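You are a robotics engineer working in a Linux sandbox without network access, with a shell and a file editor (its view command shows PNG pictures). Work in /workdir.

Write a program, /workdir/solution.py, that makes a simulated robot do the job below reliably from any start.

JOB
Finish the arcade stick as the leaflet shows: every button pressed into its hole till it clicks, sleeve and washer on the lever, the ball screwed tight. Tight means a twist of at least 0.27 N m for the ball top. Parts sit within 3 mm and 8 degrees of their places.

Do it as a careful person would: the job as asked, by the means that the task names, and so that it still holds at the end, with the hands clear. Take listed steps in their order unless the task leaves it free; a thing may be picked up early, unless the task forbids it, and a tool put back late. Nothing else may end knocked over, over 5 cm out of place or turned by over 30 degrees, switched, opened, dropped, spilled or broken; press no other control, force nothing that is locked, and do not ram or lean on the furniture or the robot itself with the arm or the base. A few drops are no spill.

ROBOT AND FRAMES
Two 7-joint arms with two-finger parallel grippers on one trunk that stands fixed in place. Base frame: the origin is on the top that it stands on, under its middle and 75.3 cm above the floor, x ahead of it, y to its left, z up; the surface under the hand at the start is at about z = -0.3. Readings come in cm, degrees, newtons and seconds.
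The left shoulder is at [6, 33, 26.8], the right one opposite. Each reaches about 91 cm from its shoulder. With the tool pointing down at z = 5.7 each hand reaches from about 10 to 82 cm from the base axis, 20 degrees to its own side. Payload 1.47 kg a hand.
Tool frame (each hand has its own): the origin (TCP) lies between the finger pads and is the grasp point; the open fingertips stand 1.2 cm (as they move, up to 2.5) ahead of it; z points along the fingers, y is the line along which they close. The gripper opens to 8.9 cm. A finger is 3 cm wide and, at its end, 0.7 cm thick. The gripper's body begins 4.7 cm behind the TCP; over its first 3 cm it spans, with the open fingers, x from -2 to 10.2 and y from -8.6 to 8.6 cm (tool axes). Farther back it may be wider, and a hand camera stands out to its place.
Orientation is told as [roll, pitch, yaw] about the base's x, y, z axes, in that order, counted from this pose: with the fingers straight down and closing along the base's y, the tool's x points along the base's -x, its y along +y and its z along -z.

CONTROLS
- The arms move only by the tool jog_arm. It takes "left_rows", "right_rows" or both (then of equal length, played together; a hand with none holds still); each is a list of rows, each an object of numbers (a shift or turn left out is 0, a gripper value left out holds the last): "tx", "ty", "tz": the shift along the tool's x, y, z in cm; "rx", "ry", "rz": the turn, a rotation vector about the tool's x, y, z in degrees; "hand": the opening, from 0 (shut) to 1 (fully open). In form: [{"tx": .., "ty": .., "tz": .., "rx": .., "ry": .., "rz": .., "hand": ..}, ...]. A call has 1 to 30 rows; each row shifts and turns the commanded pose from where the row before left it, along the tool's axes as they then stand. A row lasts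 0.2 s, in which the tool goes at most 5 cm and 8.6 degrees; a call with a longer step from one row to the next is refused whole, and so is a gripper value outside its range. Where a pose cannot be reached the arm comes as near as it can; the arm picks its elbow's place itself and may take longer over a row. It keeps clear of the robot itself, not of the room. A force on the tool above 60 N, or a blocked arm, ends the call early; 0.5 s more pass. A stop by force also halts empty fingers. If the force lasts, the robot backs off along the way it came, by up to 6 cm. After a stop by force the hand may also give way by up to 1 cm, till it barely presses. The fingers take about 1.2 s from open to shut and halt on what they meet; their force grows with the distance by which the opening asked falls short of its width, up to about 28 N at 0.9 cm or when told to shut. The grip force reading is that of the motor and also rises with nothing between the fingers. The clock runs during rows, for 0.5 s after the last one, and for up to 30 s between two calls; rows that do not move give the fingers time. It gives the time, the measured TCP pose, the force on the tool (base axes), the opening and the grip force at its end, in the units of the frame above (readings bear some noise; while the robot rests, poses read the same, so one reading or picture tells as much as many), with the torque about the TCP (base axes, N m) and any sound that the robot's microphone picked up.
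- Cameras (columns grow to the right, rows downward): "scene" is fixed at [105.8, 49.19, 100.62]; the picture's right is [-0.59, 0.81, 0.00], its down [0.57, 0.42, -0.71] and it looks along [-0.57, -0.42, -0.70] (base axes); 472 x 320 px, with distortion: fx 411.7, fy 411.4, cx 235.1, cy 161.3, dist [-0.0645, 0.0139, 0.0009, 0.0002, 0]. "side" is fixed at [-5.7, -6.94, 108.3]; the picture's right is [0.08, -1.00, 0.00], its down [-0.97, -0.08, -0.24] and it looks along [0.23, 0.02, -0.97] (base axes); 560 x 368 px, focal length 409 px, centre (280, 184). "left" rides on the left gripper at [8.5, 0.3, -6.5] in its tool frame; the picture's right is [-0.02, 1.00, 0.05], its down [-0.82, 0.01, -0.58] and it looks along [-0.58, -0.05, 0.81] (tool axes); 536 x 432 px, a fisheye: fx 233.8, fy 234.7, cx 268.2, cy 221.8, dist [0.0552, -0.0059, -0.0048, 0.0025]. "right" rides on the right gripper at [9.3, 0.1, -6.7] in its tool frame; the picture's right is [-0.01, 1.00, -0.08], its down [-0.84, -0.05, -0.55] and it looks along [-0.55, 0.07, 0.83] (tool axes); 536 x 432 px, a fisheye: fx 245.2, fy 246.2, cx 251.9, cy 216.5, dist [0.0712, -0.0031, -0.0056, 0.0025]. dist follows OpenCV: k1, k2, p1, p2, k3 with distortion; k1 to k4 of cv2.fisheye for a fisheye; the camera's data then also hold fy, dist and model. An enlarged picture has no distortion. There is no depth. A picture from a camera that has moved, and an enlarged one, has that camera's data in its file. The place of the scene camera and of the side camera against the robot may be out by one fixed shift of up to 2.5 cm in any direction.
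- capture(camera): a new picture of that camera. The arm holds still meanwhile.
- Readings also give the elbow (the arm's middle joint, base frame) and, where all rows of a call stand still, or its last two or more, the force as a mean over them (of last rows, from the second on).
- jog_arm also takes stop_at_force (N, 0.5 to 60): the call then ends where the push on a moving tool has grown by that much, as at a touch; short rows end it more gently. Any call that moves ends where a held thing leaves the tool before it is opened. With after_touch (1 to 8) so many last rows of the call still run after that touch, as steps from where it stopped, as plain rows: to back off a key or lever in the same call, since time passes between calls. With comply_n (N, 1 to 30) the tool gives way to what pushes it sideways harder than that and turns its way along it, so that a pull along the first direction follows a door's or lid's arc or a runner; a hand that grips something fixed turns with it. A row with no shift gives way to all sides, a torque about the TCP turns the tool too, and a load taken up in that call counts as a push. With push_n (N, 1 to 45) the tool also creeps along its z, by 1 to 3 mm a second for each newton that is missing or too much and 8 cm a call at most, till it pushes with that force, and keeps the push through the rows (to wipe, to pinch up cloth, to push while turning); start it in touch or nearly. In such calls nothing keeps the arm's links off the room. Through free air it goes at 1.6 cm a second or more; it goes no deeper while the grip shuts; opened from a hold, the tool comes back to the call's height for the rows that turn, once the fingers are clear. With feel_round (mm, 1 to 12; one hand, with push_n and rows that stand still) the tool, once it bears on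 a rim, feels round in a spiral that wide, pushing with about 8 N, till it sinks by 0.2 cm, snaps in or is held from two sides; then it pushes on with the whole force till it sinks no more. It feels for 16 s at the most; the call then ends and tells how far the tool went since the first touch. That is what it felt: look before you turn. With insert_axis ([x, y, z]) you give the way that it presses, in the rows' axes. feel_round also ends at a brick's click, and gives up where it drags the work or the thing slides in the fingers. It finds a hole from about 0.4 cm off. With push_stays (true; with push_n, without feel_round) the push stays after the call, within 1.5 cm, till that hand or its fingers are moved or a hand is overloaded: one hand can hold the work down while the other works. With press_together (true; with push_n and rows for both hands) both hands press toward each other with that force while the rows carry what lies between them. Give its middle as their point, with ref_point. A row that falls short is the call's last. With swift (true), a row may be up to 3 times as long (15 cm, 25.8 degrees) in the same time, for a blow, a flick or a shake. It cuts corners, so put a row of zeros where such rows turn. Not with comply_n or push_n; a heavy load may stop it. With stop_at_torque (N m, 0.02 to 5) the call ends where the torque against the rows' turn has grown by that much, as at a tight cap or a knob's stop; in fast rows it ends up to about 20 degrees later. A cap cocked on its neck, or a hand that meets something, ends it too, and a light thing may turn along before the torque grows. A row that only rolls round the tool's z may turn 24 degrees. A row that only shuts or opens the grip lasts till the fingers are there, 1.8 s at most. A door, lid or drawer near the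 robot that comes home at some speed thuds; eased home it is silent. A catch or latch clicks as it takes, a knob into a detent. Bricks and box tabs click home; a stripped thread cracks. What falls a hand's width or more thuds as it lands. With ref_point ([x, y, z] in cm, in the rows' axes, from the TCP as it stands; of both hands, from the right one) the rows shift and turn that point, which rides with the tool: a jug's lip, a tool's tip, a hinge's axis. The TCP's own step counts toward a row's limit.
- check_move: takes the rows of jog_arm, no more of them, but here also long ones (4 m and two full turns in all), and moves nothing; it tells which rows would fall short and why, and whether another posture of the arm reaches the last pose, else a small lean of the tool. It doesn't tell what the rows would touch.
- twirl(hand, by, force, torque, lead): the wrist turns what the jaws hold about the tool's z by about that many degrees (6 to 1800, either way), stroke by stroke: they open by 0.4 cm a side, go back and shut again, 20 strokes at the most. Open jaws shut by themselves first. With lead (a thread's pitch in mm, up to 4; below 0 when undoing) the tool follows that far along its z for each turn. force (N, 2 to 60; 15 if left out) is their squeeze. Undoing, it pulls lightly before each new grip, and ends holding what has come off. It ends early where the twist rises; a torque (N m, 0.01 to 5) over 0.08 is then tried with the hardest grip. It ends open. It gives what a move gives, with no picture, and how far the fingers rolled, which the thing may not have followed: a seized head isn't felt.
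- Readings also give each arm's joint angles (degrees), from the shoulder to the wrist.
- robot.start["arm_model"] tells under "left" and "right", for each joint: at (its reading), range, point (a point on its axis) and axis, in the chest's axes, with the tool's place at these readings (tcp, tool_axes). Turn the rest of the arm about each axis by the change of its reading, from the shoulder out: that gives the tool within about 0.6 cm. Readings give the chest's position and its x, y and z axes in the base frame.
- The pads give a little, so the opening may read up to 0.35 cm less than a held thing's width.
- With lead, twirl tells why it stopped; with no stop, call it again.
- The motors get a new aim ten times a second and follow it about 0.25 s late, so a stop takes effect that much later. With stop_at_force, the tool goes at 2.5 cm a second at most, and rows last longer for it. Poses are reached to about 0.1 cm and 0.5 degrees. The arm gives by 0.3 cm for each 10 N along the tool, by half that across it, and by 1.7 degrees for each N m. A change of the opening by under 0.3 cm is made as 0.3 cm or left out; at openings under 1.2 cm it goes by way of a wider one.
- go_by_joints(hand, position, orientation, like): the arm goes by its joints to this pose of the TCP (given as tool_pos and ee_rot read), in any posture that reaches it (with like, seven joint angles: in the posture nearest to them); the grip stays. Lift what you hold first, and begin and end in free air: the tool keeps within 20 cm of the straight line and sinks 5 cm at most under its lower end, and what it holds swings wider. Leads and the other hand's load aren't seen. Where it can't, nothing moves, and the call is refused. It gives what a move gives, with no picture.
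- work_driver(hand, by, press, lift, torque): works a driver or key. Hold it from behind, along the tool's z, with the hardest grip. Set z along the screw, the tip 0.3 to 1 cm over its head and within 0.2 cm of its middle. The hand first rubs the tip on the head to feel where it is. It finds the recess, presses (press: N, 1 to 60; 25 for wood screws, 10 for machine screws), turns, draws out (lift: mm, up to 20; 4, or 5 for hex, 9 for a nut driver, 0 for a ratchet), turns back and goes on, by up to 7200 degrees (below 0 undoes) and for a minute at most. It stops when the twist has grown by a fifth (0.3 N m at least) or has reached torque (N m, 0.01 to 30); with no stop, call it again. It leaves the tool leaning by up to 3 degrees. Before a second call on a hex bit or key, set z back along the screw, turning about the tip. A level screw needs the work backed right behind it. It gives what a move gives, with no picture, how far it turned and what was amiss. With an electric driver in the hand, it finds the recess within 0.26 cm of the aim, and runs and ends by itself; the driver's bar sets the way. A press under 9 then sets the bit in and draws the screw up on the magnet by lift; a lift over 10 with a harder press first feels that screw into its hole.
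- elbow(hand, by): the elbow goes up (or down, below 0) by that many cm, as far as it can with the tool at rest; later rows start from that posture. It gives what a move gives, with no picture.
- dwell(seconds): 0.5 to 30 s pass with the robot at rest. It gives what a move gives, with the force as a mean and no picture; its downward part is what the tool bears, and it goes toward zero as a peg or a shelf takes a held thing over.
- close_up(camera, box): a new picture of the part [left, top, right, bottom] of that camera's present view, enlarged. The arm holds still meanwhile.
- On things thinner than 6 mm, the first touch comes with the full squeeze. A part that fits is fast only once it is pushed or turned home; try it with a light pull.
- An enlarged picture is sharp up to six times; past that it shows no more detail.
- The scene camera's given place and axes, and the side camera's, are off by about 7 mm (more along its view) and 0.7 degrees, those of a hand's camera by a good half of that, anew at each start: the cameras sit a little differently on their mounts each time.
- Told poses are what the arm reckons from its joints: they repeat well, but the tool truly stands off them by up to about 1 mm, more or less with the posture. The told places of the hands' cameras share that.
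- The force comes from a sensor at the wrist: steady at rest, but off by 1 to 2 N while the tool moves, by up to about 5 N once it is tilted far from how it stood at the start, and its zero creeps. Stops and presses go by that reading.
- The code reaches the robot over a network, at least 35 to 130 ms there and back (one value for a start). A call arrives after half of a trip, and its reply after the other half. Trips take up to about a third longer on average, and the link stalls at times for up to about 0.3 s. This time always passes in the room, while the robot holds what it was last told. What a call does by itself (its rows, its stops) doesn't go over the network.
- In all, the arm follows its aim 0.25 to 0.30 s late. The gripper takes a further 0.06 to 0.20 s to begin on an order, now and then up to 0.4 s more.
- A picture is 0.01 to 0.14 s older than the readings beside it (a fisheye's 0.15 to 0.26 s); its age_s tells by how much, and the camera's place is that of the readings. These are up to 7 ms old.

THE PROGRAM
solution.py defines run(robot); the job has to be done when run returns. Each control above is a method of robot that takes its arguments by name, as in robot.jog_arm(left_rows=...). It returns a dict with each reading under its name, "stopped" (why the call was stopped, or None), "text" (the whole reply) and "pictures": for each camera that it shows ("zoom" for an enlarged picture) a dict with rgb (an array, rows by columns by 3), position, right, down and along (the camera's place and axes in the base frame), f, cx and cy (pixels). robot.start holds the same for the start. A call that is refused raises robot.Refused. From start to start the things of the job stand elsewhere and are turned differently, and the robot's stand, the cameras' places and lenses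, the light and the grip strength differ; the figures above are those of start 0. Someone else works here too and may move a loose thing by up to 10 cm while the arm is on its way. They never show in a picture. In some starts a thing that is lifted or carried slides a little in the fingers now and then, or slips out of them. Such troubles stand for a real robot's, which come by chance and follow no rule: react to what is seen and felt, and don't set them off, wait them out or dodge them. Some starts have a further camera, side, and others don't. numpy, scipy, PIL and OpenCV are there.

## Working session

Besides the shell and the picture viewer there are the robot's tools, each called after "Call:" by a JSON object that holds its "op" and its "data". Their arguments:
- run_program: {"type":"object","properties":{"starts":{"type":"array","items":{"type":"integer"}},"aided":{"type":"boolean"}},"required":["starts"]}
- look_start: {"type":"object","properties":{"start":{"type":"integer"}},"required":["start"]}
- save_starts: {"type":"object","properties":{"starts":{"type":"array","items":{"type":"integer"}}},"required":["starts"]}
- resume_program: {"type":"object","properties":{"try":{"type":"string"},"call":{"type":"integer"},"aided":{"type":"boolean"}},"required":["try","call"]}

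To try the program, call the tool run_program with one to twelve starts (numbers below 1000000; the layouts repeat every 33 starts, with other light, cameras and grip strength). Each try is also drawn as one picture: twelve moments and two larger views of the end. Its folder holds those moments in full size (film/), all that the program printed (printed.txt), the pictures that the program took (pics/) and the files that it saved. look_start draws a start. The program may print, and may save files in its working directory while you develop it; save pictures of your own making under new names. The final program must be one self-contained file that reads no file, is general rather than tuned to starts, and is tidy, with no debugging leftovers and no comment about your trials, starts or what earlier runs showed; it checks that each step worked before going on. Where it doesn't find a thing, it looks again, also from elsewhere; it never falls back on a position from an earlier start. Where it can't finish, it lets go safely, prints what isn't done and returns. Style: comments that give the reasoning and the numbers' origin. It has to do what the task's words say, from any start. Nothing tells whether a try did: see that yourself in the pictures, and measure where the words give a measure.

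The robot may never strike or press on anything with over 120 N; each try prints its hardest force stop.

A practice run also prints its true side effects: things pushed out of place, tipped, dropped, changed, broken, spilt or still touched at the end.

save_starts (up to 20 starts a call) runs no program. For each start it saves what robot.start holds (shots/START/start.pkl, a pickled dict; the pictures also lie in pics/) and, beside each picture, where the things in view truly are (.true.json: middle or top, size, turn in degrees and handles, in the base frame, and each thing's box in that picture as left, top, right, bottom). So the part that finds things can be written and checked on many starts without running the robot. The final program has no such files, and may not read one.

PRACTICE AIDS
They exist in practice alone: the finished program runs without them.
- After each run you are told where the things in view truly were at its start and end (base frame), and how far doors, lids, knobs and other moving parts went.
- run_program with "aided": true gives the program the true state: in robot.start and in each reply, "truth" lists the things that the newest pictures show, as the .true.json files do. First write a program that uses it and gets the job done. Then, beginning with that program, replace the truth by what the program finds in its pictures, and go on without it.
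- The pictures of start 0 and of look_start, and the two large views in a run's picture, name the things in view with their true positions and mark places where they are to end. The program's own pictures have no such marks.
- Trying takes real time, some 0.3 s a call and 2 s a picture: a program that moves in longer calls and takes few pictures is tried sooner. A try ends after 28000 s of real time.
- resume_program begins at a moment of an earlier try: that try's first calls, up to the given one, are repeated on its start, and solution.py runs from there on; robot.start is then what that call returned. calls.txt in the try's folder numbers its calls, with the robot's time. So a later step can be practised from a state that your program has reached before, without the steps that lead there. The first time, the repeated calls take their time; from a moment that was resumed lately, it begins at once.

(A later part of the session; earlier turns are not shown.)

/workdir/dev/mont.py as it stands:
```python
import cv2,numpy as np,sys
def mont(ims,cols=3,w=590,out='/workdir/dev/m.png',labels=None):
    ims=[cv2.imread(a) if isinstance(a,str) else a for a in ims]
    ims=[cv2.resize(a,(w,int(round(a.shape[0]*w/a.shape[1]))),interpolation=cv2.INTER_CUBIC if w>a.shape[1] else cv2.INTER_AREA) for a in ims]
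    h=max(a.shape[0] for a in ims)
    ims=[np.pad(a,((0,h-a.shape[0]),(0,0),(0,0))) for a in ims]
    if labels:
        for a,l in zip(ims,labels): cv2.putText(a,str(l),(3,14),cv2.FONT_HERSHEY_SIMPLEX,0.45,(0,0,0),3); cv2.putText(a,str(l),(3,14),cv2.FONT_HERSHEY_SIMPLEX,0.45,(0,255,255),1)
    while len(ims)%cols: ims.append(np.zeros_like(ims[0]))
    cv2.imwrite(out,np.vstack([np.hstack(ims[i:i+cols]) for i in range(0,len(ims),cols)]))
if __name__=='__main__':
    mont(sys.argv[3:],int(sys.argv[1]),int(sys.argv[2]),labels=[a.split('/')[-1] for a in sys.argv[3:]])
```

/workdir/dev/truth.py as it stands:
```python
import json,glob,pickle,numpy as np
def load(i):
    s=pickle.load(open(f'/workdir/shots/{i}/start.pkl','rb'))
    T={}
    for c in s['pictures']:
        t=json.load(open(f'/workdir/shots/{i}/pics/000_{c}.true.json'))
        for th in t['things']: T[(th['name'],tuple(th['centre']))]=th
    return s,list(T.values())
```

View /workdir/dev/m.png

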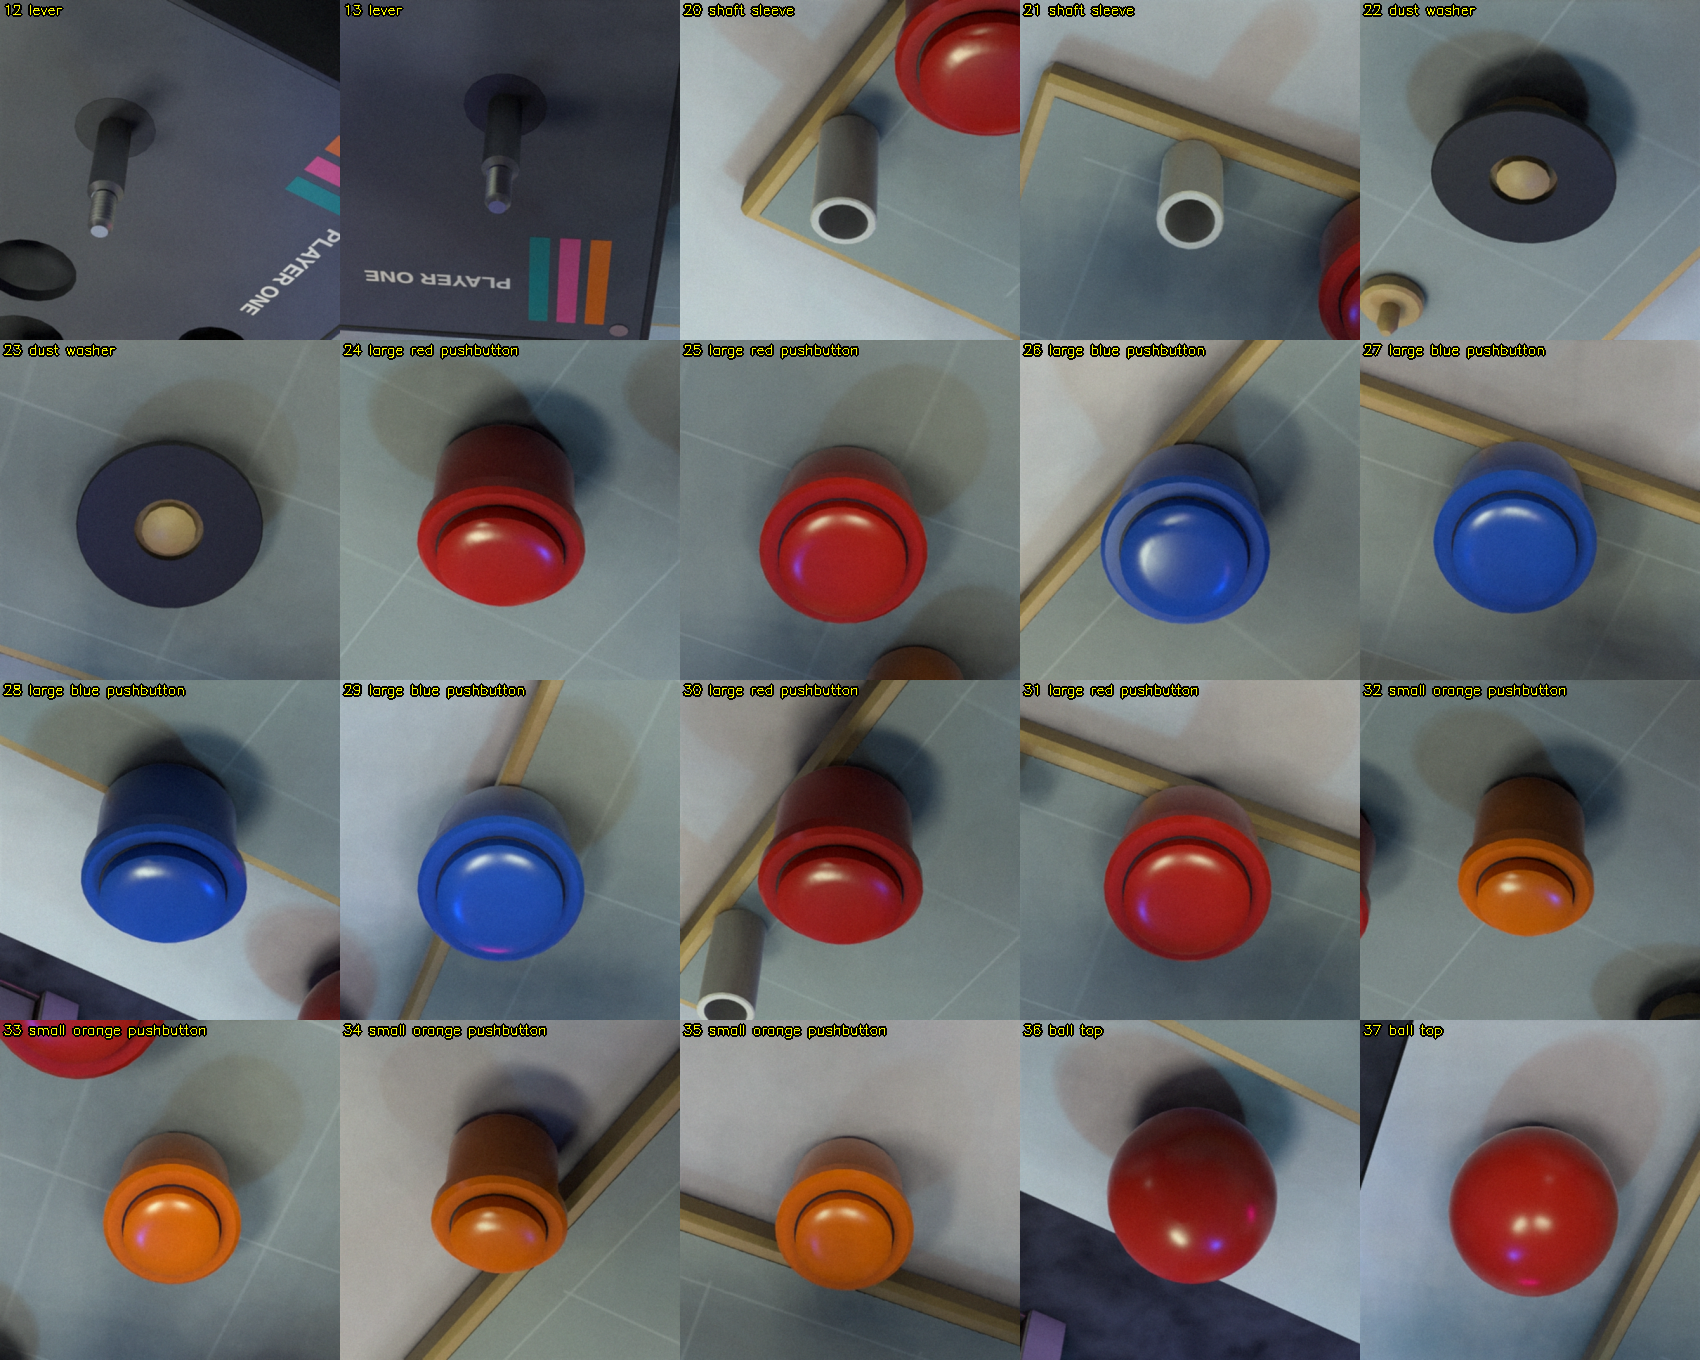

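```bash
cd /workdir && df -h . /tmp | cat; du -sh runs/*; ls -la runs/010_start17 runs/010_start17/pics | head -30; cat runs/010_start17/pics/*06*json | head -30; sed -n '/^class Kin/,/^def run/p' solution.py; python3 - <<'E'
import sys; sys.path.insert(0,'dev')
from truth import *
for i in range(33):
    s,T=load(i)
    c=[t for t in T if 'case' in t['name']][0]
    print(i,c['centre'][:2],c['yaw'],'L',np.round(s['left_tool_pos']).astype(int).tolist(),round(s['left_ee_rot'][2]),'R',np.round(s['right_tool_pos']).astype(int).tolist(),round(s['right_ee_rot'][2]))
E
```

```text
Filesystem      Size  Used Avail Use% Mounted on
/dev/vda        252G  1.8G   80G   3% /
/dev/vda        252G  1.8G   80G   3% /
1.3M	runs/003_start5
7.4M	runs/004_start5
50M	runs/005_start3
45M	runs/006_start3
46M	runs/007_start3
30M	runs/008_start3
32M	runs/009_start1025
32M	runs/009_start32
14M	runs/010_start17
runs/010_start17:
total 6332
drwxr-xr-x  4 agent agent    4096 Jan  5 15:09 .
drwxr-xr-x 11 agent agent    4096 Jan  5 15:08 ..
-rw-r--r--  1 agent agent     596 Jan  1  1970 calls.txt
drwxr-xr-x  2 agent agent    4096 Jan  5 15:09 film
-rw-r--r--  1 agent agent 1586929 Jan  1  1970 film.png
-rw-r--r--  1 agent agent 4862235 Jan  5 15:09 log.pkl
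drwxr-xr-x  2 agent agent    4096 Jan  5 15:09 pics
-rw-r--r--  1 agent agent       0 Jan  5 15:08 printed.txt
-rw-r--r--  1 agent agent    7229 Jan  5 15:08 solution.py

runs/010_start17/pics:
total 4076
drwxr-xr-x 2 agent agent   4096 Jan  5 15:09 .
drwxr-xr-x 4 agent agent   4096 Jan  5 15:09 ..
-rw-r--r-- 1 agent agent    273 Jan  1  1970 000_left.json
-rw-r--r-- 1 agent agent 365071 Jan  1  1970 000_left.png
-rw-r--r-- 1 agent agent    269 Jan  1  1970 000_right.json
-rw-r--r-- 1 agent agent 353306 Jan  1  1970 000_right.png
-rw-r--r-- 1 agent agent    272 Jan  1  1970 000_scene.json
-rw-r--r-- 1 agent agent 266791 Jan  1  1970 000_scene.png
-rw-r--r-- 1 agent agent    192 Jan  1  1970 000_side.json
-rw-r--r-- 1 agent agent 315011 Jan  1  1970 000_side.png
-rw-r--r-- 1 agent agent    194 Jan  1  1970 008_zoom.json
-rw-r--r-- 1 agent agent 270928 Jan  1  1970 008_zoom.png
-rw-r--r-- 1 agent agent    194 Jan  1  1970 011_zoom.json
-rw-r--r-- 1 agent agent 269359 Jan  1  1970 011_zoom.png
-rw-r--r-- 1 agent agent    194 Jan  1  1970 014_zoom.json
-rw-r--r-- 1 agent agent 269601 Jan  1  1970 014_zoom.png
class Kin:
    def __init__(s,m,chest):
        s.at=np.array(m['at']); s.pt=np.array(m['point'])+chest; s.ax=np.array(m['axis']); s.tcp=np.array(m['tcp'])+chest; s.R=np.array(m['tool_axes']).T; s.rng=np.array(m['range'])
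    def fk(s,q):
        R=np.eye(3); t=np.zeros(3); P=[];A=[]
        for p,a,M in zip(s.pt,s.ax,Rot.from_rotvec(s.ax*(q-s.at)[:,None],degrees=True).as_matrix()):
            P.append(R@p+t); A.append(R@a); t=t+R@(p-M@p); R=R@M
        return R@s.tcp+t,R@s.R,np.array(P),np.array(A)
    def ik(s,p,R,q,free=(0,1,3,4,5,6)):
        q=np.array(q,float); free=list(free)
        for i in range(100):
            x,Q,P,A=s.fk(q); e=np.r_[(p-x)/30,Rot.from_matrix(R@Q.T).as_rotvec()]
            J=np.r_[np.cross(A,x-P).T/30,A.T][:,free]; d=J.T@np.linalg.solve(J@J.T+1e-3*np.eye(6),e); q[free]+=np.degrees(d)*min(1,.3/(abs(d).max()+1e-9))
        q[6]=(q[6]+180)%360-180
        return q
def run(robot):
0 [32.8, -3.0] -78.0 L [37, 12, 37] 0 R [40, -23, 29] 0
1 [45.9, 27.5] 125.0 L [30, 29, 22] 174 R [30, -29, 22] -174
2 [53.7, 0.4] 79.0 L [45, 28, 26] 0 R [37, -14, 37] 0
3 [53.3, 5.7] 94.0 L [45, 32, 27] 0 R [39, -4, 31] 0
4 [46.2, -5.3] 75.0 L [44, 14, 27] 0 R [42, -19, 29] 0
5 [60.2, 14.8] 100.0 L [45, 28, 33] 0 R [38, -7, 33] 0
6 [51.9, -3.7] 92.0 L [43, 18, 31] 0 R [41, -21, 32] 0
7 [55.3, -6.6] 80.0 L [39, 4, 33] 0 R [40, -30, 29] 0
8 [42.2, -24.6] 59.0 L [39, -6, 32] 0 R [40, -50, 31] 0
9 [48.8, 7.6] 66.0 L [36, 15, 32] 0 R [37, -14, 36] 0
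10 [37.6, -22.7] -140.0 L [46, 1, 27] 0 R [20, -71, 30] 0
11 [51.7, 5.0] 84.0 L [36, 16, 34] 0 R [45, -12, 27] 0
12 [54.2, 9.1] 109.0 L [51, 36, 28] 0 R [39, -6, 30] 0
13 [42.3, 32.7] 137.0 L [19, 71, 28] 0 R [46, 2, 36] 0
14 [41.9, -20.3] 131.0 L [46, -6, 23] 0 R [45, -46, 26] 0
15 [56.2, 6.3] 89.0 L [40, 23, 32] 0 R [37, -12, 35] 0
16 [33.2, -15.6] -85.0 L [39, 3, 32] 0 R [43, -33, 32] 0
17 [44.9, -2.5] 76.0 L [37, 27, 32] 0 R [38, -10, 31] 0
18 [56.7, 8.6] 97.0 L [39, 25, 28] 0 R [38, -7, 37] 0
19 [50.8, 2.0] 87.0 L [41, 21, 35] 0 R [38, -8, 32] 0
20 [57.5, 3.2] 85.0 L [50, 41, 31] 0 R [40, -54, 37] 0
21 [52.3, 4.8] 78.0 L [42, 20, 31] 0 R [38, -11, 32] 0
22 [57.5, 11.3] 103.0 L [42, 20, 30] 0 R [42, -19, 28] 0
23 [52.9, 7.9] 100.0 L [37, 34, 31] 0 R [46, -7, 27] 0
24 [45.4, 9.6] 98.0 L [33, 32, 36] 0 R [55, -33, 22] 0
25 [50.8, 8.9] 104.0 L [25, 68, 28] 0 R [39, -4, 30] 0
26 [41.5, -19.4] 61.0 L [39, 3, 31] 0 R [46, -40, 28] 0
27 [49.1, 11.2] -173.0 L [39, 25, 30] 0 R [38, -8, 33] 0
28 [44.5, 23.4] 115.0 L [39, 50, 35] 0 R [39, 6, 32] 0
29 [49.9, -0.5] 91.0 L [37, 13, 36] 0 R [38, -10, 35] 0
30 [54.1, 16.0] 111.0 L [34, 31, 34] 0 R [39, -6, 35] 0
31 [51.7, 25.2] 122.0 L [33, 40, 37] 0 R [67, -33, 22] 0
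32 [50.0, 16.3] 120.0 L [36, 29, 36] 0 R [45, -9, 28] 0cat: 'runs/010_start17/pics/*06*json': No such file or directory
```

```bash
cd /workdir && python3 dev/mont.py 4 472 $(for i in 14 27 13 31 9 20 25 12; do echo shots/$i/pics/000_scene.png; done); python3 - <<'E'
import sys; sys.path.insert(0,'dev')
from truth import *
o=[]
for i in range(33):
    s,T=load(i)
    c=[t for t in T if 'case' in t['name']][0]
    o.append(round(max(np.hypot(*(np.array(t['centre'])-c['centre'])[:2]) for t in T)))
print(o)
E
```

```text
[42, 38, 42, 36, 38, 39, 36, 42, 39, 38, 41, 33, 38, 38, 33, 38, 38, 40, 36, 36, 34, 37, 41, 39, 36, 36, 42, 41, 39, 41, 38, 37, 40]
```

View /workdir/dev/m.png

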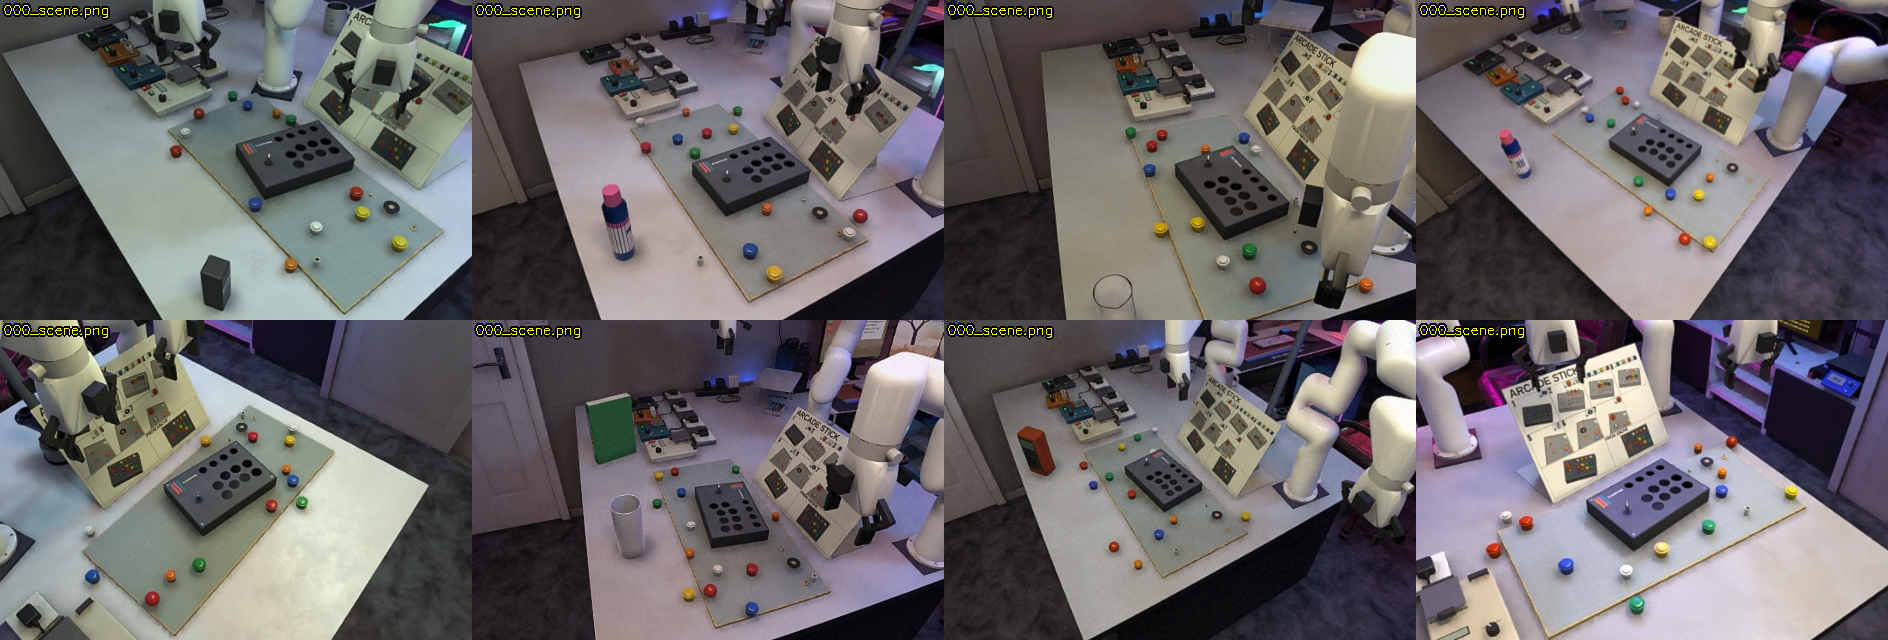

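```bash
mkdir -p /workdir/dev/src && cd /workdir/dev && cat > src/a_core.py <<'E'
"""Finishes the arcade stick: twelve buttons, the sleeve, the washer and the ball top.

Both hands first look at the bench from above.  The case's holes calibrate the hand cameras, the
leaflet's view "from above" tells which colour goes where, and the parts are found by their
outlines.  Each part is then fetched, measured in the fingers, fitted and checked, in the order of
the leaflet's steps.

Lengths are in cm, angles in degrees, forces in N, all in the base frame unless a name says
otherwise.  A pose is a position and a matrix whose columns are the axes.
"""
import itertools

import cv2
import numpy as np
from scipy import ndimage
from scipy.optimize import least_squares, linear_sum_assignment
from scipy.spatial import cKDTree
from scipy.spatial.transform import Rotation

# ------------------------------------------------------------------------------------ geometry

UP = np.array([0.0, 0.0, 1.0])
FINGERS_DOWN = np.diag([-1.0, 1.0, -1.0])  # the tool's axes at roll = pitch = yaw = 0


def norm(v):
    return np.linalg.norm(v, axis=-1)


def dot(a, b):
    return np.sum(a * b, axis=-1)


def unit(v):
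    return v / (norm(v)[..., None] + 1e-12)


def across(v, axis):
    """The part of v that is square to the unit vector axis."""
    return v - dot(v, axis)[..., None] * axis


def angle(a, b):
    return np.degrees(np.arccos(np.clip(dot(unit(a), unit(b)), -1, 1)))


def angle_about(axis, a, b):
    """The signed turn about the unit vector axis that takes a towards b."""
    return np.degrees(np.arctan2(dot(axis, np.cross(a, b)), dot(across(a, axis), b)))


def heading(degrees):
    a = np.radians(degrees)
    return np.stack([np.cos(a), np.sin(a), np.zeros_like(a)], axis=-1)


def turn(rotation_vector):
    return Rotation.from_rotvec(rotation_vector, degrees=True).as_matrix()


def turn_vector(matrix):
    return Rotation.from_matrix(matrix).as_rotvec(degrees=True)


def axes_from(z, y):
    """Axes with the given z, and with y as near to the given one as that allows."""
    z = unit(z)
    y = unit(across(y, z))
    return np.stack(np.broadcast_arrays(np.cross(y, z), y, z), axis=-1)


def axes_along(z):
    """Some axes with the given z."""
    return axes_from(z, np.eye(3)[np.argmin(np.abs(z), axis=-1)])


def rotate(axes, v):
    return np.einsum('...ij,...j->...i', axes, v)
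E
cat > src/b_arm.py <<'E'
# ------------------------------------------------------------------------------------ the arms

FULL_OPENING = 8.9
ROW_SHIFT, ROW_TURN = 4.5, 8.0  # a little under the 5 cm and 8.6 degrees that a row may take
REST = [{'tz': 0.0}] * 2        # the arm lags by 0.3 s; two idle rows let it settle fully

# The right arm as balls (link, x, y, z, radius), from the shoulder with all joints at zero,
# measured on pictures of the robot.  The left arm is its mirror image.
ARM_BALLS = np.array([
    (0, 0, 0, -26, 6.6), (0, 0, 0, -21, 5.8), (0, 0, 0, -16, 5.6), (1, 0, 0, -11, 5.4),
    (1, 0, 0, -6, 5.4), (1, 0, 1, -1, 5.4), (1, 0, 5, 0, 5), (2, 0, 9, 0, 5), (2, 0, 8, 6, 5),
    (2, 0, 4, 12, 5), (2, 0, 0, 18, 5), (3, 1, 0, 23, 5), (3, 5, 0, 29, 5), (4, 5, -8, 29, 5),
    (4, 2, -7, 35, 5), (4, -1.5, -3, 41, 4.6), (4, -2.5, 0, 46, 4.4), (5, -2.5, -3, 51, 4.4),
    (5, -2.5, -7, 57, 4), (5, -2.5, -7, 63.5, 4.6), (6, -2.5, 0, 63.5, 4.8), (6, -6, 0, 63.5, 4),
    (6, -10.1, 0, 64, 4.6), (6, -10.1, 0, 69, 4.2)])
COLUMN = 8  # so many of these balls make up the column, which stays in its place


def fingertip(opening):
    """How far the fingertips stand ahead of the TCP: they swing back as they open."""
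    return np.interp(opening, [3.1, 4.9, 6.7, FULL_OPENING], [2.45, 2.28, 1.94, 1.2])


def finger_balls(opening):
    """The pads (3.2 wide, 4 long, 0.6 thick) and the ribs behind them, as balls in tool axes."""
    y, tip = opening / 2, fingertip(opening)
    one = [(x, y + 0.3, tip - back, 0.33)
           for x in (-1.25, -0.42, 0.42, 1.25) for back in (0.33, 1.2, 2.3, 3.6)]
    one += [(0, y + 0.65, tip - back, 0.8) for back in (1.5, 2.6, 3.8)]
    return np.vstack([one, np.array(one) * (1, -1, 1, 1)])


FINGERS = len(finger_balls(0))


class Trouble(Exception):
    """A step did not work out; the message says what was seen or felt."""


class Arm:
    """One arm: its readings, its shape and kinematics, and its plain moves."""

    def __init__(self, robot, name, readings):
        self.robot, self.name, self.readings = robot, name, readings
        self.side = 1 if name == 'left' else -1
        self.lens_fix = np.zeros(6)  # the camera's true shift and turn against its told place
        self.load = np.zeros((0, 4))  # what the fingers hold, as balls in tool axes

        model = robot.start['arm_model'][name]
        chest_axes, chest = np.array(readings['chest axes']), np.array(readings['chest position'])
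        self.limits = np.array(model['range'])
        self.points = np.array(model['point']) @ chest_axes + chest
        self.shafts = unit(np.array(model['axis']) @ chest_axes)
        # Turn the told model back to all joints at zero, where the arm points straight up.
        turns, shifts = self.links(-np.array(model['at']))
        self.points = rotate(turns[:7], self.points) + shifts[:7]
        self.shafts = rotate(turns[:7], self.shafts)
        self.zero_tcp = turns[7] @ (model['tcp'] @ chest_axes + chest) + shifts[7]
        self.zero_axes = turns[7] @ (model['tool_axes'] @ chest_axes).T
        self.shoulder = self.points[0]

        self.optics = robot.capture(camera=name)['pictures'][name]
        self.eye = (self.optics['position'] - self.position) @ self.axes
        self.eye_axes = np.array([self.optics[k] for k in ('right', 'down', 'along')]) @ self.axes

    @property
    def position(self):
        return np.array(self.readings[self.name + '_tool_pos'])

    @property
    def axes(self):
        told = Rotation.from_euler('xyz', self.readings[self.name + '_ee_rot'], degrees=True)
        return told.as_matrix() @ FINGERS_DOWN

    @property
    def joints(self):
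        return np.array(self.readings[self.name + '_joint angles'])

    @property
    def opening(self):
        return self.readings[self.name + '_grip_width']

    @property
    def force(self):
        return np.array(self.readings[self.name + '_wrist_force'])

    def links(self, joints):
        """The turn and shift of links 0 to 7 for one posture or for an array of them."""
        turns = [np.broadcast_to(np.eye(3), joints.shape[:-1] + (3, 3))]
        shifts = [np.zeros(joints.shape[:-1] + (3,))]
        for i, (point, shaft) in enumerate(zip(self.points, self.shafts)):
            own = turn(joints[..., i, None] * shaft)
            shifts.append(shifts[-1] + rotate(turns[-1], point - own @ point))
            turns.append(turns[-1] @ own)
        return np.stack(turns, axis=-3), np.stack(shifts, axis=-2)

    def forward(self, joints):
        turns, shifts = self.links(joints)
        last = turns[..., 7, :, :]
        return last @ self.zero_tcp + shifts[..., 7, :], last @ self.zero_axes

    def inverse(self, position, axes):
        """Elbow-up postures (joint 3 at zero) for tool poses, and how far they are from any limit.

        The slack is in degrees, and below zero where a pose is out of reach.  The last joint's
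        axis passes beside the wrist, on the side that the forearm points to, so the wrist's place
        and the forearm's direction are found from each other in turn.
        """
        position, z = np.broadcast_arrays(position, axes[..., 2])
        upper, fore, hand = np.diff([*self.points[[0, 3, 5]], self.zero_tcp], axis=0)
        a, b = norm(upper), norm(fore)
        aside = unit(across(position - self.shoulder, z))
        for _ in range(30):
            wrist = position - self.shoulder - hand[2] * z + hand[0] * aside
            span = np.clip(norm(wrist), abs(a - b) + 0.1, a + b - 0.1)
            out, slope = unit(across(wrist, UP)), np.radians(angle(wrist, UP))
            at_shoulder = np.arccos((a * a + span * span - b * b) / (2 * a * span))
            at_wrist = np.arccos((b * b + span * span - a * a) / (2 * b * span))
            lift = slope - at_shoulder - np.arctan2(upper[0], upper[2])
            bend = slope + at_wrist - np.arctan2(fore[0], fore[2])
            forearm = np.sin(bend)[..., None] * out + np.cos(bend)[..., None] * UP
            aside = unit(aside + unit(across(forearm, z)))
        hinge = unit(np.cross(forearm, z))
        last = axes @ self.zero_axes[1]
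        joints = np.stack([
            angle_about(UP, heading(0), out), np.degrees(lift), 0 * lift, np.degrees(bend - lift),
            angle_about(forearm, np.cross(UP, out), hinge), angle(forearm, z),
            angle_about(z, hinge, last)], axis=-1) * np.sign(self.shafts.sum(axis=1))
        slack = np.minimum(joints - self.limits[:, 0], self.limits[:, 1] - joints).min(axis=-1)
        # A stretched elbow or wrist is singular, so these count as limits too.
        slack = np.minimum(slack, np.degrees(at_shoulder + at_wrist) - 12)
        slack = np.minimum(slack, angle(forearm, z) - 12)
        reached = norm(self.forward(joints)[0] - position) < 0.3
        return joints, np.where(reached, slack, -1.0)

    def hand_balls(self, opening):
        """The fingers, their knuckles, the body and the camera, as balls in tool axes."""
        out = np.interp(opening, [0, 3.6, FULL_OPENING], [3.9, 5.6, 7.4])
        back = np.interp(opening, [0, 3.6, FULL_OPENING], [-4.3, -4.9, -6.8])
        root = np.array([0, opening / 2 + 1.0, fingertip(opening) - 4.9, 1.3])
        knuckle, hinge = np.array([0, out, back, 1.4]), np.array([0, 3.6, -9, 1.5])
        one = np.vstack([np.linspace(root, knuckle, 4), np.linspace(knuckle, hinge, 3)[1:],
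                         (root + (0, 1.3, -6, 1.5)) / 2,
                         (0.4, 2.8, -7.2, 2.8), (0, 2, -11, 3.7), (0, 1.5, -14, 3.9)])
        camera = np.append(self.eye - 1.3 * self.eye_axes[2], 2.1)
        middle = [(0.4, 0, -7, 2.7), (0, 0, -17, 5.2), (-4.2, 0, -9.5, 2), (-4.2, 0, -11, 2),
                  (4.5, 0, -11.3, 1.4), (6.6, 0, -10, 1.4), camera]
        return np.vstack([finger_balls(opening), one, one * (1, -1, 1, 1), middle])

    def arm_balls(self, joints):
        """The middles of ARM_BALLS in these postures."""
        turns, shifts = self.links(joints)
        link = ARM_BALLS[:, 0].astype(int)
        at_zero = self.shoulder + ARM_BALLS[:, 1:4] * (1, -self.side, 1)
        return rotate(turns[..., link, :, :], at_zero) + shifts[..., link, :]

    def balls(self):
        """The whole arm and hand as they stand now."""
        hand = self.hand_balls(self.opening)
        return np.vstack([np.c_[self.arm_balls(self.joints), ARM_BALLS[:, 4]],
                          np.c_[self.position + hand[:, :3] @ self.axes.T, hand[:, 3]]])

    def call(self, control, **arguments):
        reply = getattr(self.robot, control)(**arguments)
        self.readings.update(reply)
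        return reply

    def jog(self, rows, **options):
        """Plays rows, 30 to a call.  A stop that was not asked for is trouble."""
        for first in range(0, len(rows), 30):
            reply = self.call('jog_arm', **{self.name + '_rows': rows[first:first + 30]}, **options)
            if reply['stopped'] and not options:
                raise Trouble(f"the {self.name} arm stopped: {reply['stopped']}")
            if reply['stopped']:
                break
        return reply

    def rows_through(self, poses, pace=1.0):
        """Rows that lead from the present pose straight to each of the poses in turn."""
        rows, here, axes = [], self.position, self.axes
        for there, wanted in poses:
            shift, twist = there - here, turn_vector(axes.T @ wanted)
            count = int(max(norm(shift) / ROW_SHIFT, norm(twist) / ROW_TURN) / pace) + 1
            for _ in range(count):
                step = np.append(shift @ axes, twist) / count
                rows.append(dict(zip(('tx', 'ty', 'tz', 'rx', 'ry', 'rz'), step.tolist())))
                axes = axes @ turn(twist / count)
            here = there
        return rows

    def follow(self, poses, pace=1.0, within=0.3):
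        """Moves through free air.  Rows are relative, so what is left over is made up after."""
        position, axes = poses[-1]
        for _ in range(3):
            self.jog(self.rows_through(poses, pace) + REST)
            miss = norm(self.position - position)
            if miss < within and norm(turn_vector(axes.T @ self.axes)) < 1:
                return
            if miss > 3:
                break
            poses = poses[-1:]
        if miss > 0.3:
            raise Trouble(f'the {self.name} hand fell {miss:.1f} cm short of its aim')

    def glide(self, position, axes=None, **options):
        self.follow([(position, self.axes if axes is None else axes)], **options)

    def swing(self, joints):
        """Goes by the joints to a posture; False if the robot refuses that."""
        position, axes = self.forward(joints)
        told = Rotation.from_matrix(axes @ FINGERS_DOWN).as_euler('xyz', degrees=True)
        try:
            reply = self.call('go_by_joints', hand=self.name, position=position.tolist(),
                              orientation=told.tolist(), like=joints.tolist())
        except self.robot.Refused:
            return False
        if reply['stopped']:
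            raise Trouble(f"the {self.name} arm stopped: {reply['stopped']}")
        return True

    def feel(self, shift, force, row=0.3):
        """Shifts slowly till the push has grown by force; True if it touched something."""
        rows = self.rows_through([(self.position + shift, self.axes)], row / ROW_SHIFT)
        return bool(self.jog(rows, stop_at_force=force)['stopped'])

    def set_opening(self, opening):
        self.jog([{'hand': float(np.clip(opening / FULL_OPENING, 0, 1))}])
E
cat > src/c_view.py <<'E'
# ------------------------------------------------------------------------------------ pictures

FIELD = 61  # the fisheyes' image circle ends a few degrees beyond this angle from their axis
# A hand camera sees past the fingers from 17 degrees on its own side of the tool's z to 41 degrees
# on the other; this is the middle of that, in tool axes.
GAZE = turn([0, -12, 0]) @ UP


def sample(image, pixels):
    """An image's values at any array of (column, row) places."""
    flat = pixels.reshape(-1, 2).astype(np.float32)
    padded = np.resize(flat, (len(flat) // 1024 + 1, 1024, 2))  # cv2 limits a map's sides
    values = cv2.remap(image, padded, None, cv2.INTER_LINEAR)
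    values = values.reshape((-1,) + image.shape[2:])[:len(flat)]
    return values.reshape(pixels.shape[:-1] + image.shape[2:]).astype(np.float32)


class Camera:
    """A hand's camera at one place, as a fisheye or enlarged."""

    def __init__(self, arm, picture=None):
        self.arm = arm
        if picture is None:
            picture = arm.optics
            self.told = arm.position + arm.axes @ arm.eye, arm.eye_axes @ arm.axes.T
        else:
            self.told = (np.array(picture['position']),
                         np.array([picture[k] for k in ('right', 'down', 'along')]))
        self.focal = np.array([picture['f'], picture.get('fy', picture['f'])])
        # The told centre counts from a pixel's corner, cv2 from its middle.
        self.centre = np.array([picture['cx'], picture['cy']]) - 0.5
        self.bend = picture['dist'] if picture.get('model') == 'fisheye' else None
        self.size = np.array(picture['rgb'].shape[1::-1])
        self.correct(arm.lens_fix)

    def correct(self, fix):
        self.eye = self.told[0] + fix[:3] @ self.told[1]
        self.rows = turn(fix[3:]) @ self.told[1]

    def project(self, points):
        seen = (points - self.eye) @ self.rows.T
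        if self.bend is None:
            return self.centre + self.focal * seen[..., :2] / np.maximum(seen[..., 2:], 1e-3)
        off = np.arctan2(norm(seen[..., :2]), seen[..., 2])
        bent = off * np.polyval([*self.bend[::-1], 1], off * off)
        return self.centre + self.focal * unit(seen[..., :2]) * bent[..., None]

    def detail(self, point):
        """Pixels to a cm at that point."""
        depth = norm(point - self.eye) if self.bend is not None else (point - self.eye) @ self.rows[2]
        return self.focal[0] / np.maximum(depth, 1e-3)

    def open_pixels(self, balls):
        """255 where the picture shows the room, 0 outside the image circle and behind balls."""
        mask = np.zeros(self.size[::-1], np.uint8)
        rim = self.eye + turn([0, FIELD, 0]) @ UP @ self.rows
        radius = norm(self.project(rim) - self.centre)
        cv2.circle(mask, self.centre.astype(int), int(radius), 255, -1)
        sight = balls[:, :3] - self.eye
        near = (angle(sight, self.rows[2]) < 75) & (norm(sight) > 1.5 * balls[:, 3])
        ring = heading(np.arange(0, 360, 30))
        for ball, frame in zip(balls[near], axes_along(sight[near])):
            outline = self.project(ball[:3] + 1.25 * ball[3] * ring @ frame.T)
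            if np.abs(outline).max() < 3e4:
                cv2.fillConvexPoly(mask, outline.astype(np.int32), 0)
        mask[[0, -1]] = mask[:, [0, -1]] = 0
        return cv2.erode(mask, np.ones((5, 5), np.uint8))


class View(Camera):
    """A picture, lightly smoothed, with the robot's own parts masked out."""

    def __init__(self, arm, picture, balls):
        super().__init__(arm, picture)
        # Sixteen steps to a grey level keep what the smoothing gains in dark parts.
        self.image = cv2.GaussianBlur(picture['rgb'].astype(np.uint16) * 16, (0, 0), 0.9)
        self.mask = self.open_pixels(balls)
        steps = np.diff(self.image[::4, ::2].astype(np.float32), axis=1) / 16
        shown = self.mask[::4, 2::2] > 0
        # Most of a picture is plain, so the median step between pixels is its grain.
        self.grain = max(np.median(norm(steps)[shown]), 0.5) if shown.any() else 1.0

    def colours(self, points):
        return sample(self.image, self.project(points)) / 16

    def shows(self, points):
        return sample(self.mask, self.project(points)) > 254
E
python3 - <<'E'
import sys,time; sys.path.insert(0,'/workdir/dev')
exec(open('/workdir/dev/src/a_core.py').read()+open('/workdir/dev/src/b_arm.py').read()+open('/workdir/dev/src/c_view.py').read())
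from truth import *; from mont import mont
np.set_printoptions(precision=2,suppress=True,linewidth=150)
ims=[]
for i in (5,1,14):
  s,T=load(i)
  class R:
    start=s
    def capture(self,camera): return s
  A=[Arm(R(),n,dict(s)) for n in('left','right')]
  for a in A:
    t=time.time(); q,sl=a.inverse(a.position,a.axes); t=time.time()-t
    p,Rr=a.forward(q); print(a.joints,q,sl,p-a.position,turn_vector(Rr.T@a.axes),a.forward(a.joints)[0]-a.position,round(t,3))
    v=View(a,s['pictures'][a.name],np.vstack([b.balls() for b in A])); im=(v.image//16).astype('u1')[...,::-1].copy(); im[v.mask==0,1]+=40; ims.append(im); print(v.grain)
rng=np.random.default_rng(0); P=rng.uniform([0,-70,3],[85,30,40],(3000,3)); Rs=turn(rng.uniform(-180,180,(3000,1))*UP)@turn(rng.uniform(-30,30,(3000,3)))@FINGERS_DOWN
t=time.time(); q,sl=a.inverse(P,Rs); print(time.time()-t,(sl>0).mean()); p,R2=a.forward(q); ok=sl>0; print(norm(p-P)[ok].max(),norm(turn_vector(R2.transpose(0,2,1)@Rs))[ok].max())
mont(ims,3,500)
E
```

```text
[  94.6  -47.3  -58.1  112.6  -38.6   95.5 -137.1] [   7.3   -15.67    0.    115.77    0.21   79.97 -172.54] 2.4610650439138055 [-0.01  0.    0.  ] [ 0. -0.  0.] [ 0.03 -0.    0.04] 0.002
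3.6494327
[  42.4  -12.7   -3.5  113.7   -0.8   79.  -140.9] [  38.3   -12.68   -0.    113.68    0.     79.   -141.61] 33.38509257600933 [-0.    0.01  0.  ] [-0.   -0.01  0.01] [-0.06  0.08 -0.02] 0.002
3.0554767
[  3.5 -40.3   4.2 151.9   3.1  76.4   0.2] [  8.56 -40.22   0.   151.93   0.54  76.28   2.9 ] 29.07362414211258 [ 0.    0.01 -0.  ] [ 0.01 -0.01  0.01] [-0.01  0.03 -0.01] 0.002
2.8511236
[  3.6 -40.3   4.2 151.9   3.1  76.4   0.1] [  8.45 -40.22  -0.   151.91   0.63  76.29   2.78] 29.0866887218817 [ 0.  0. -0.] [-0. -0. -0.] [-0.02  0.03 -0.02] 0.002
2.8627455
[  35.6   16.3    9.6   95.4   -2.9   68.5 -134.1] [  43.98   16.12   -0.     95.38   -0.     68.5  -136.02] 38.97801319815446 [-0.  0. -0.] [-0.  0.  0.] [0.04 0.03 0.  ] 0.002
1.8749998
[-66.9 -18.8  42.9 124.5  13.5  69.9 149.8] [-18.73 -13.29  -0.   124.8    0.03  68.39 161.26] 13.744075399118088 [-0.01  0.   -0.  ] [ 0.    0.   -0.01] [-0.01  0.   -0.01] 0.002
2.771225
0.024082660675048828 0.6746666666666666
0.10633859223708722 0.011974071592109035
```

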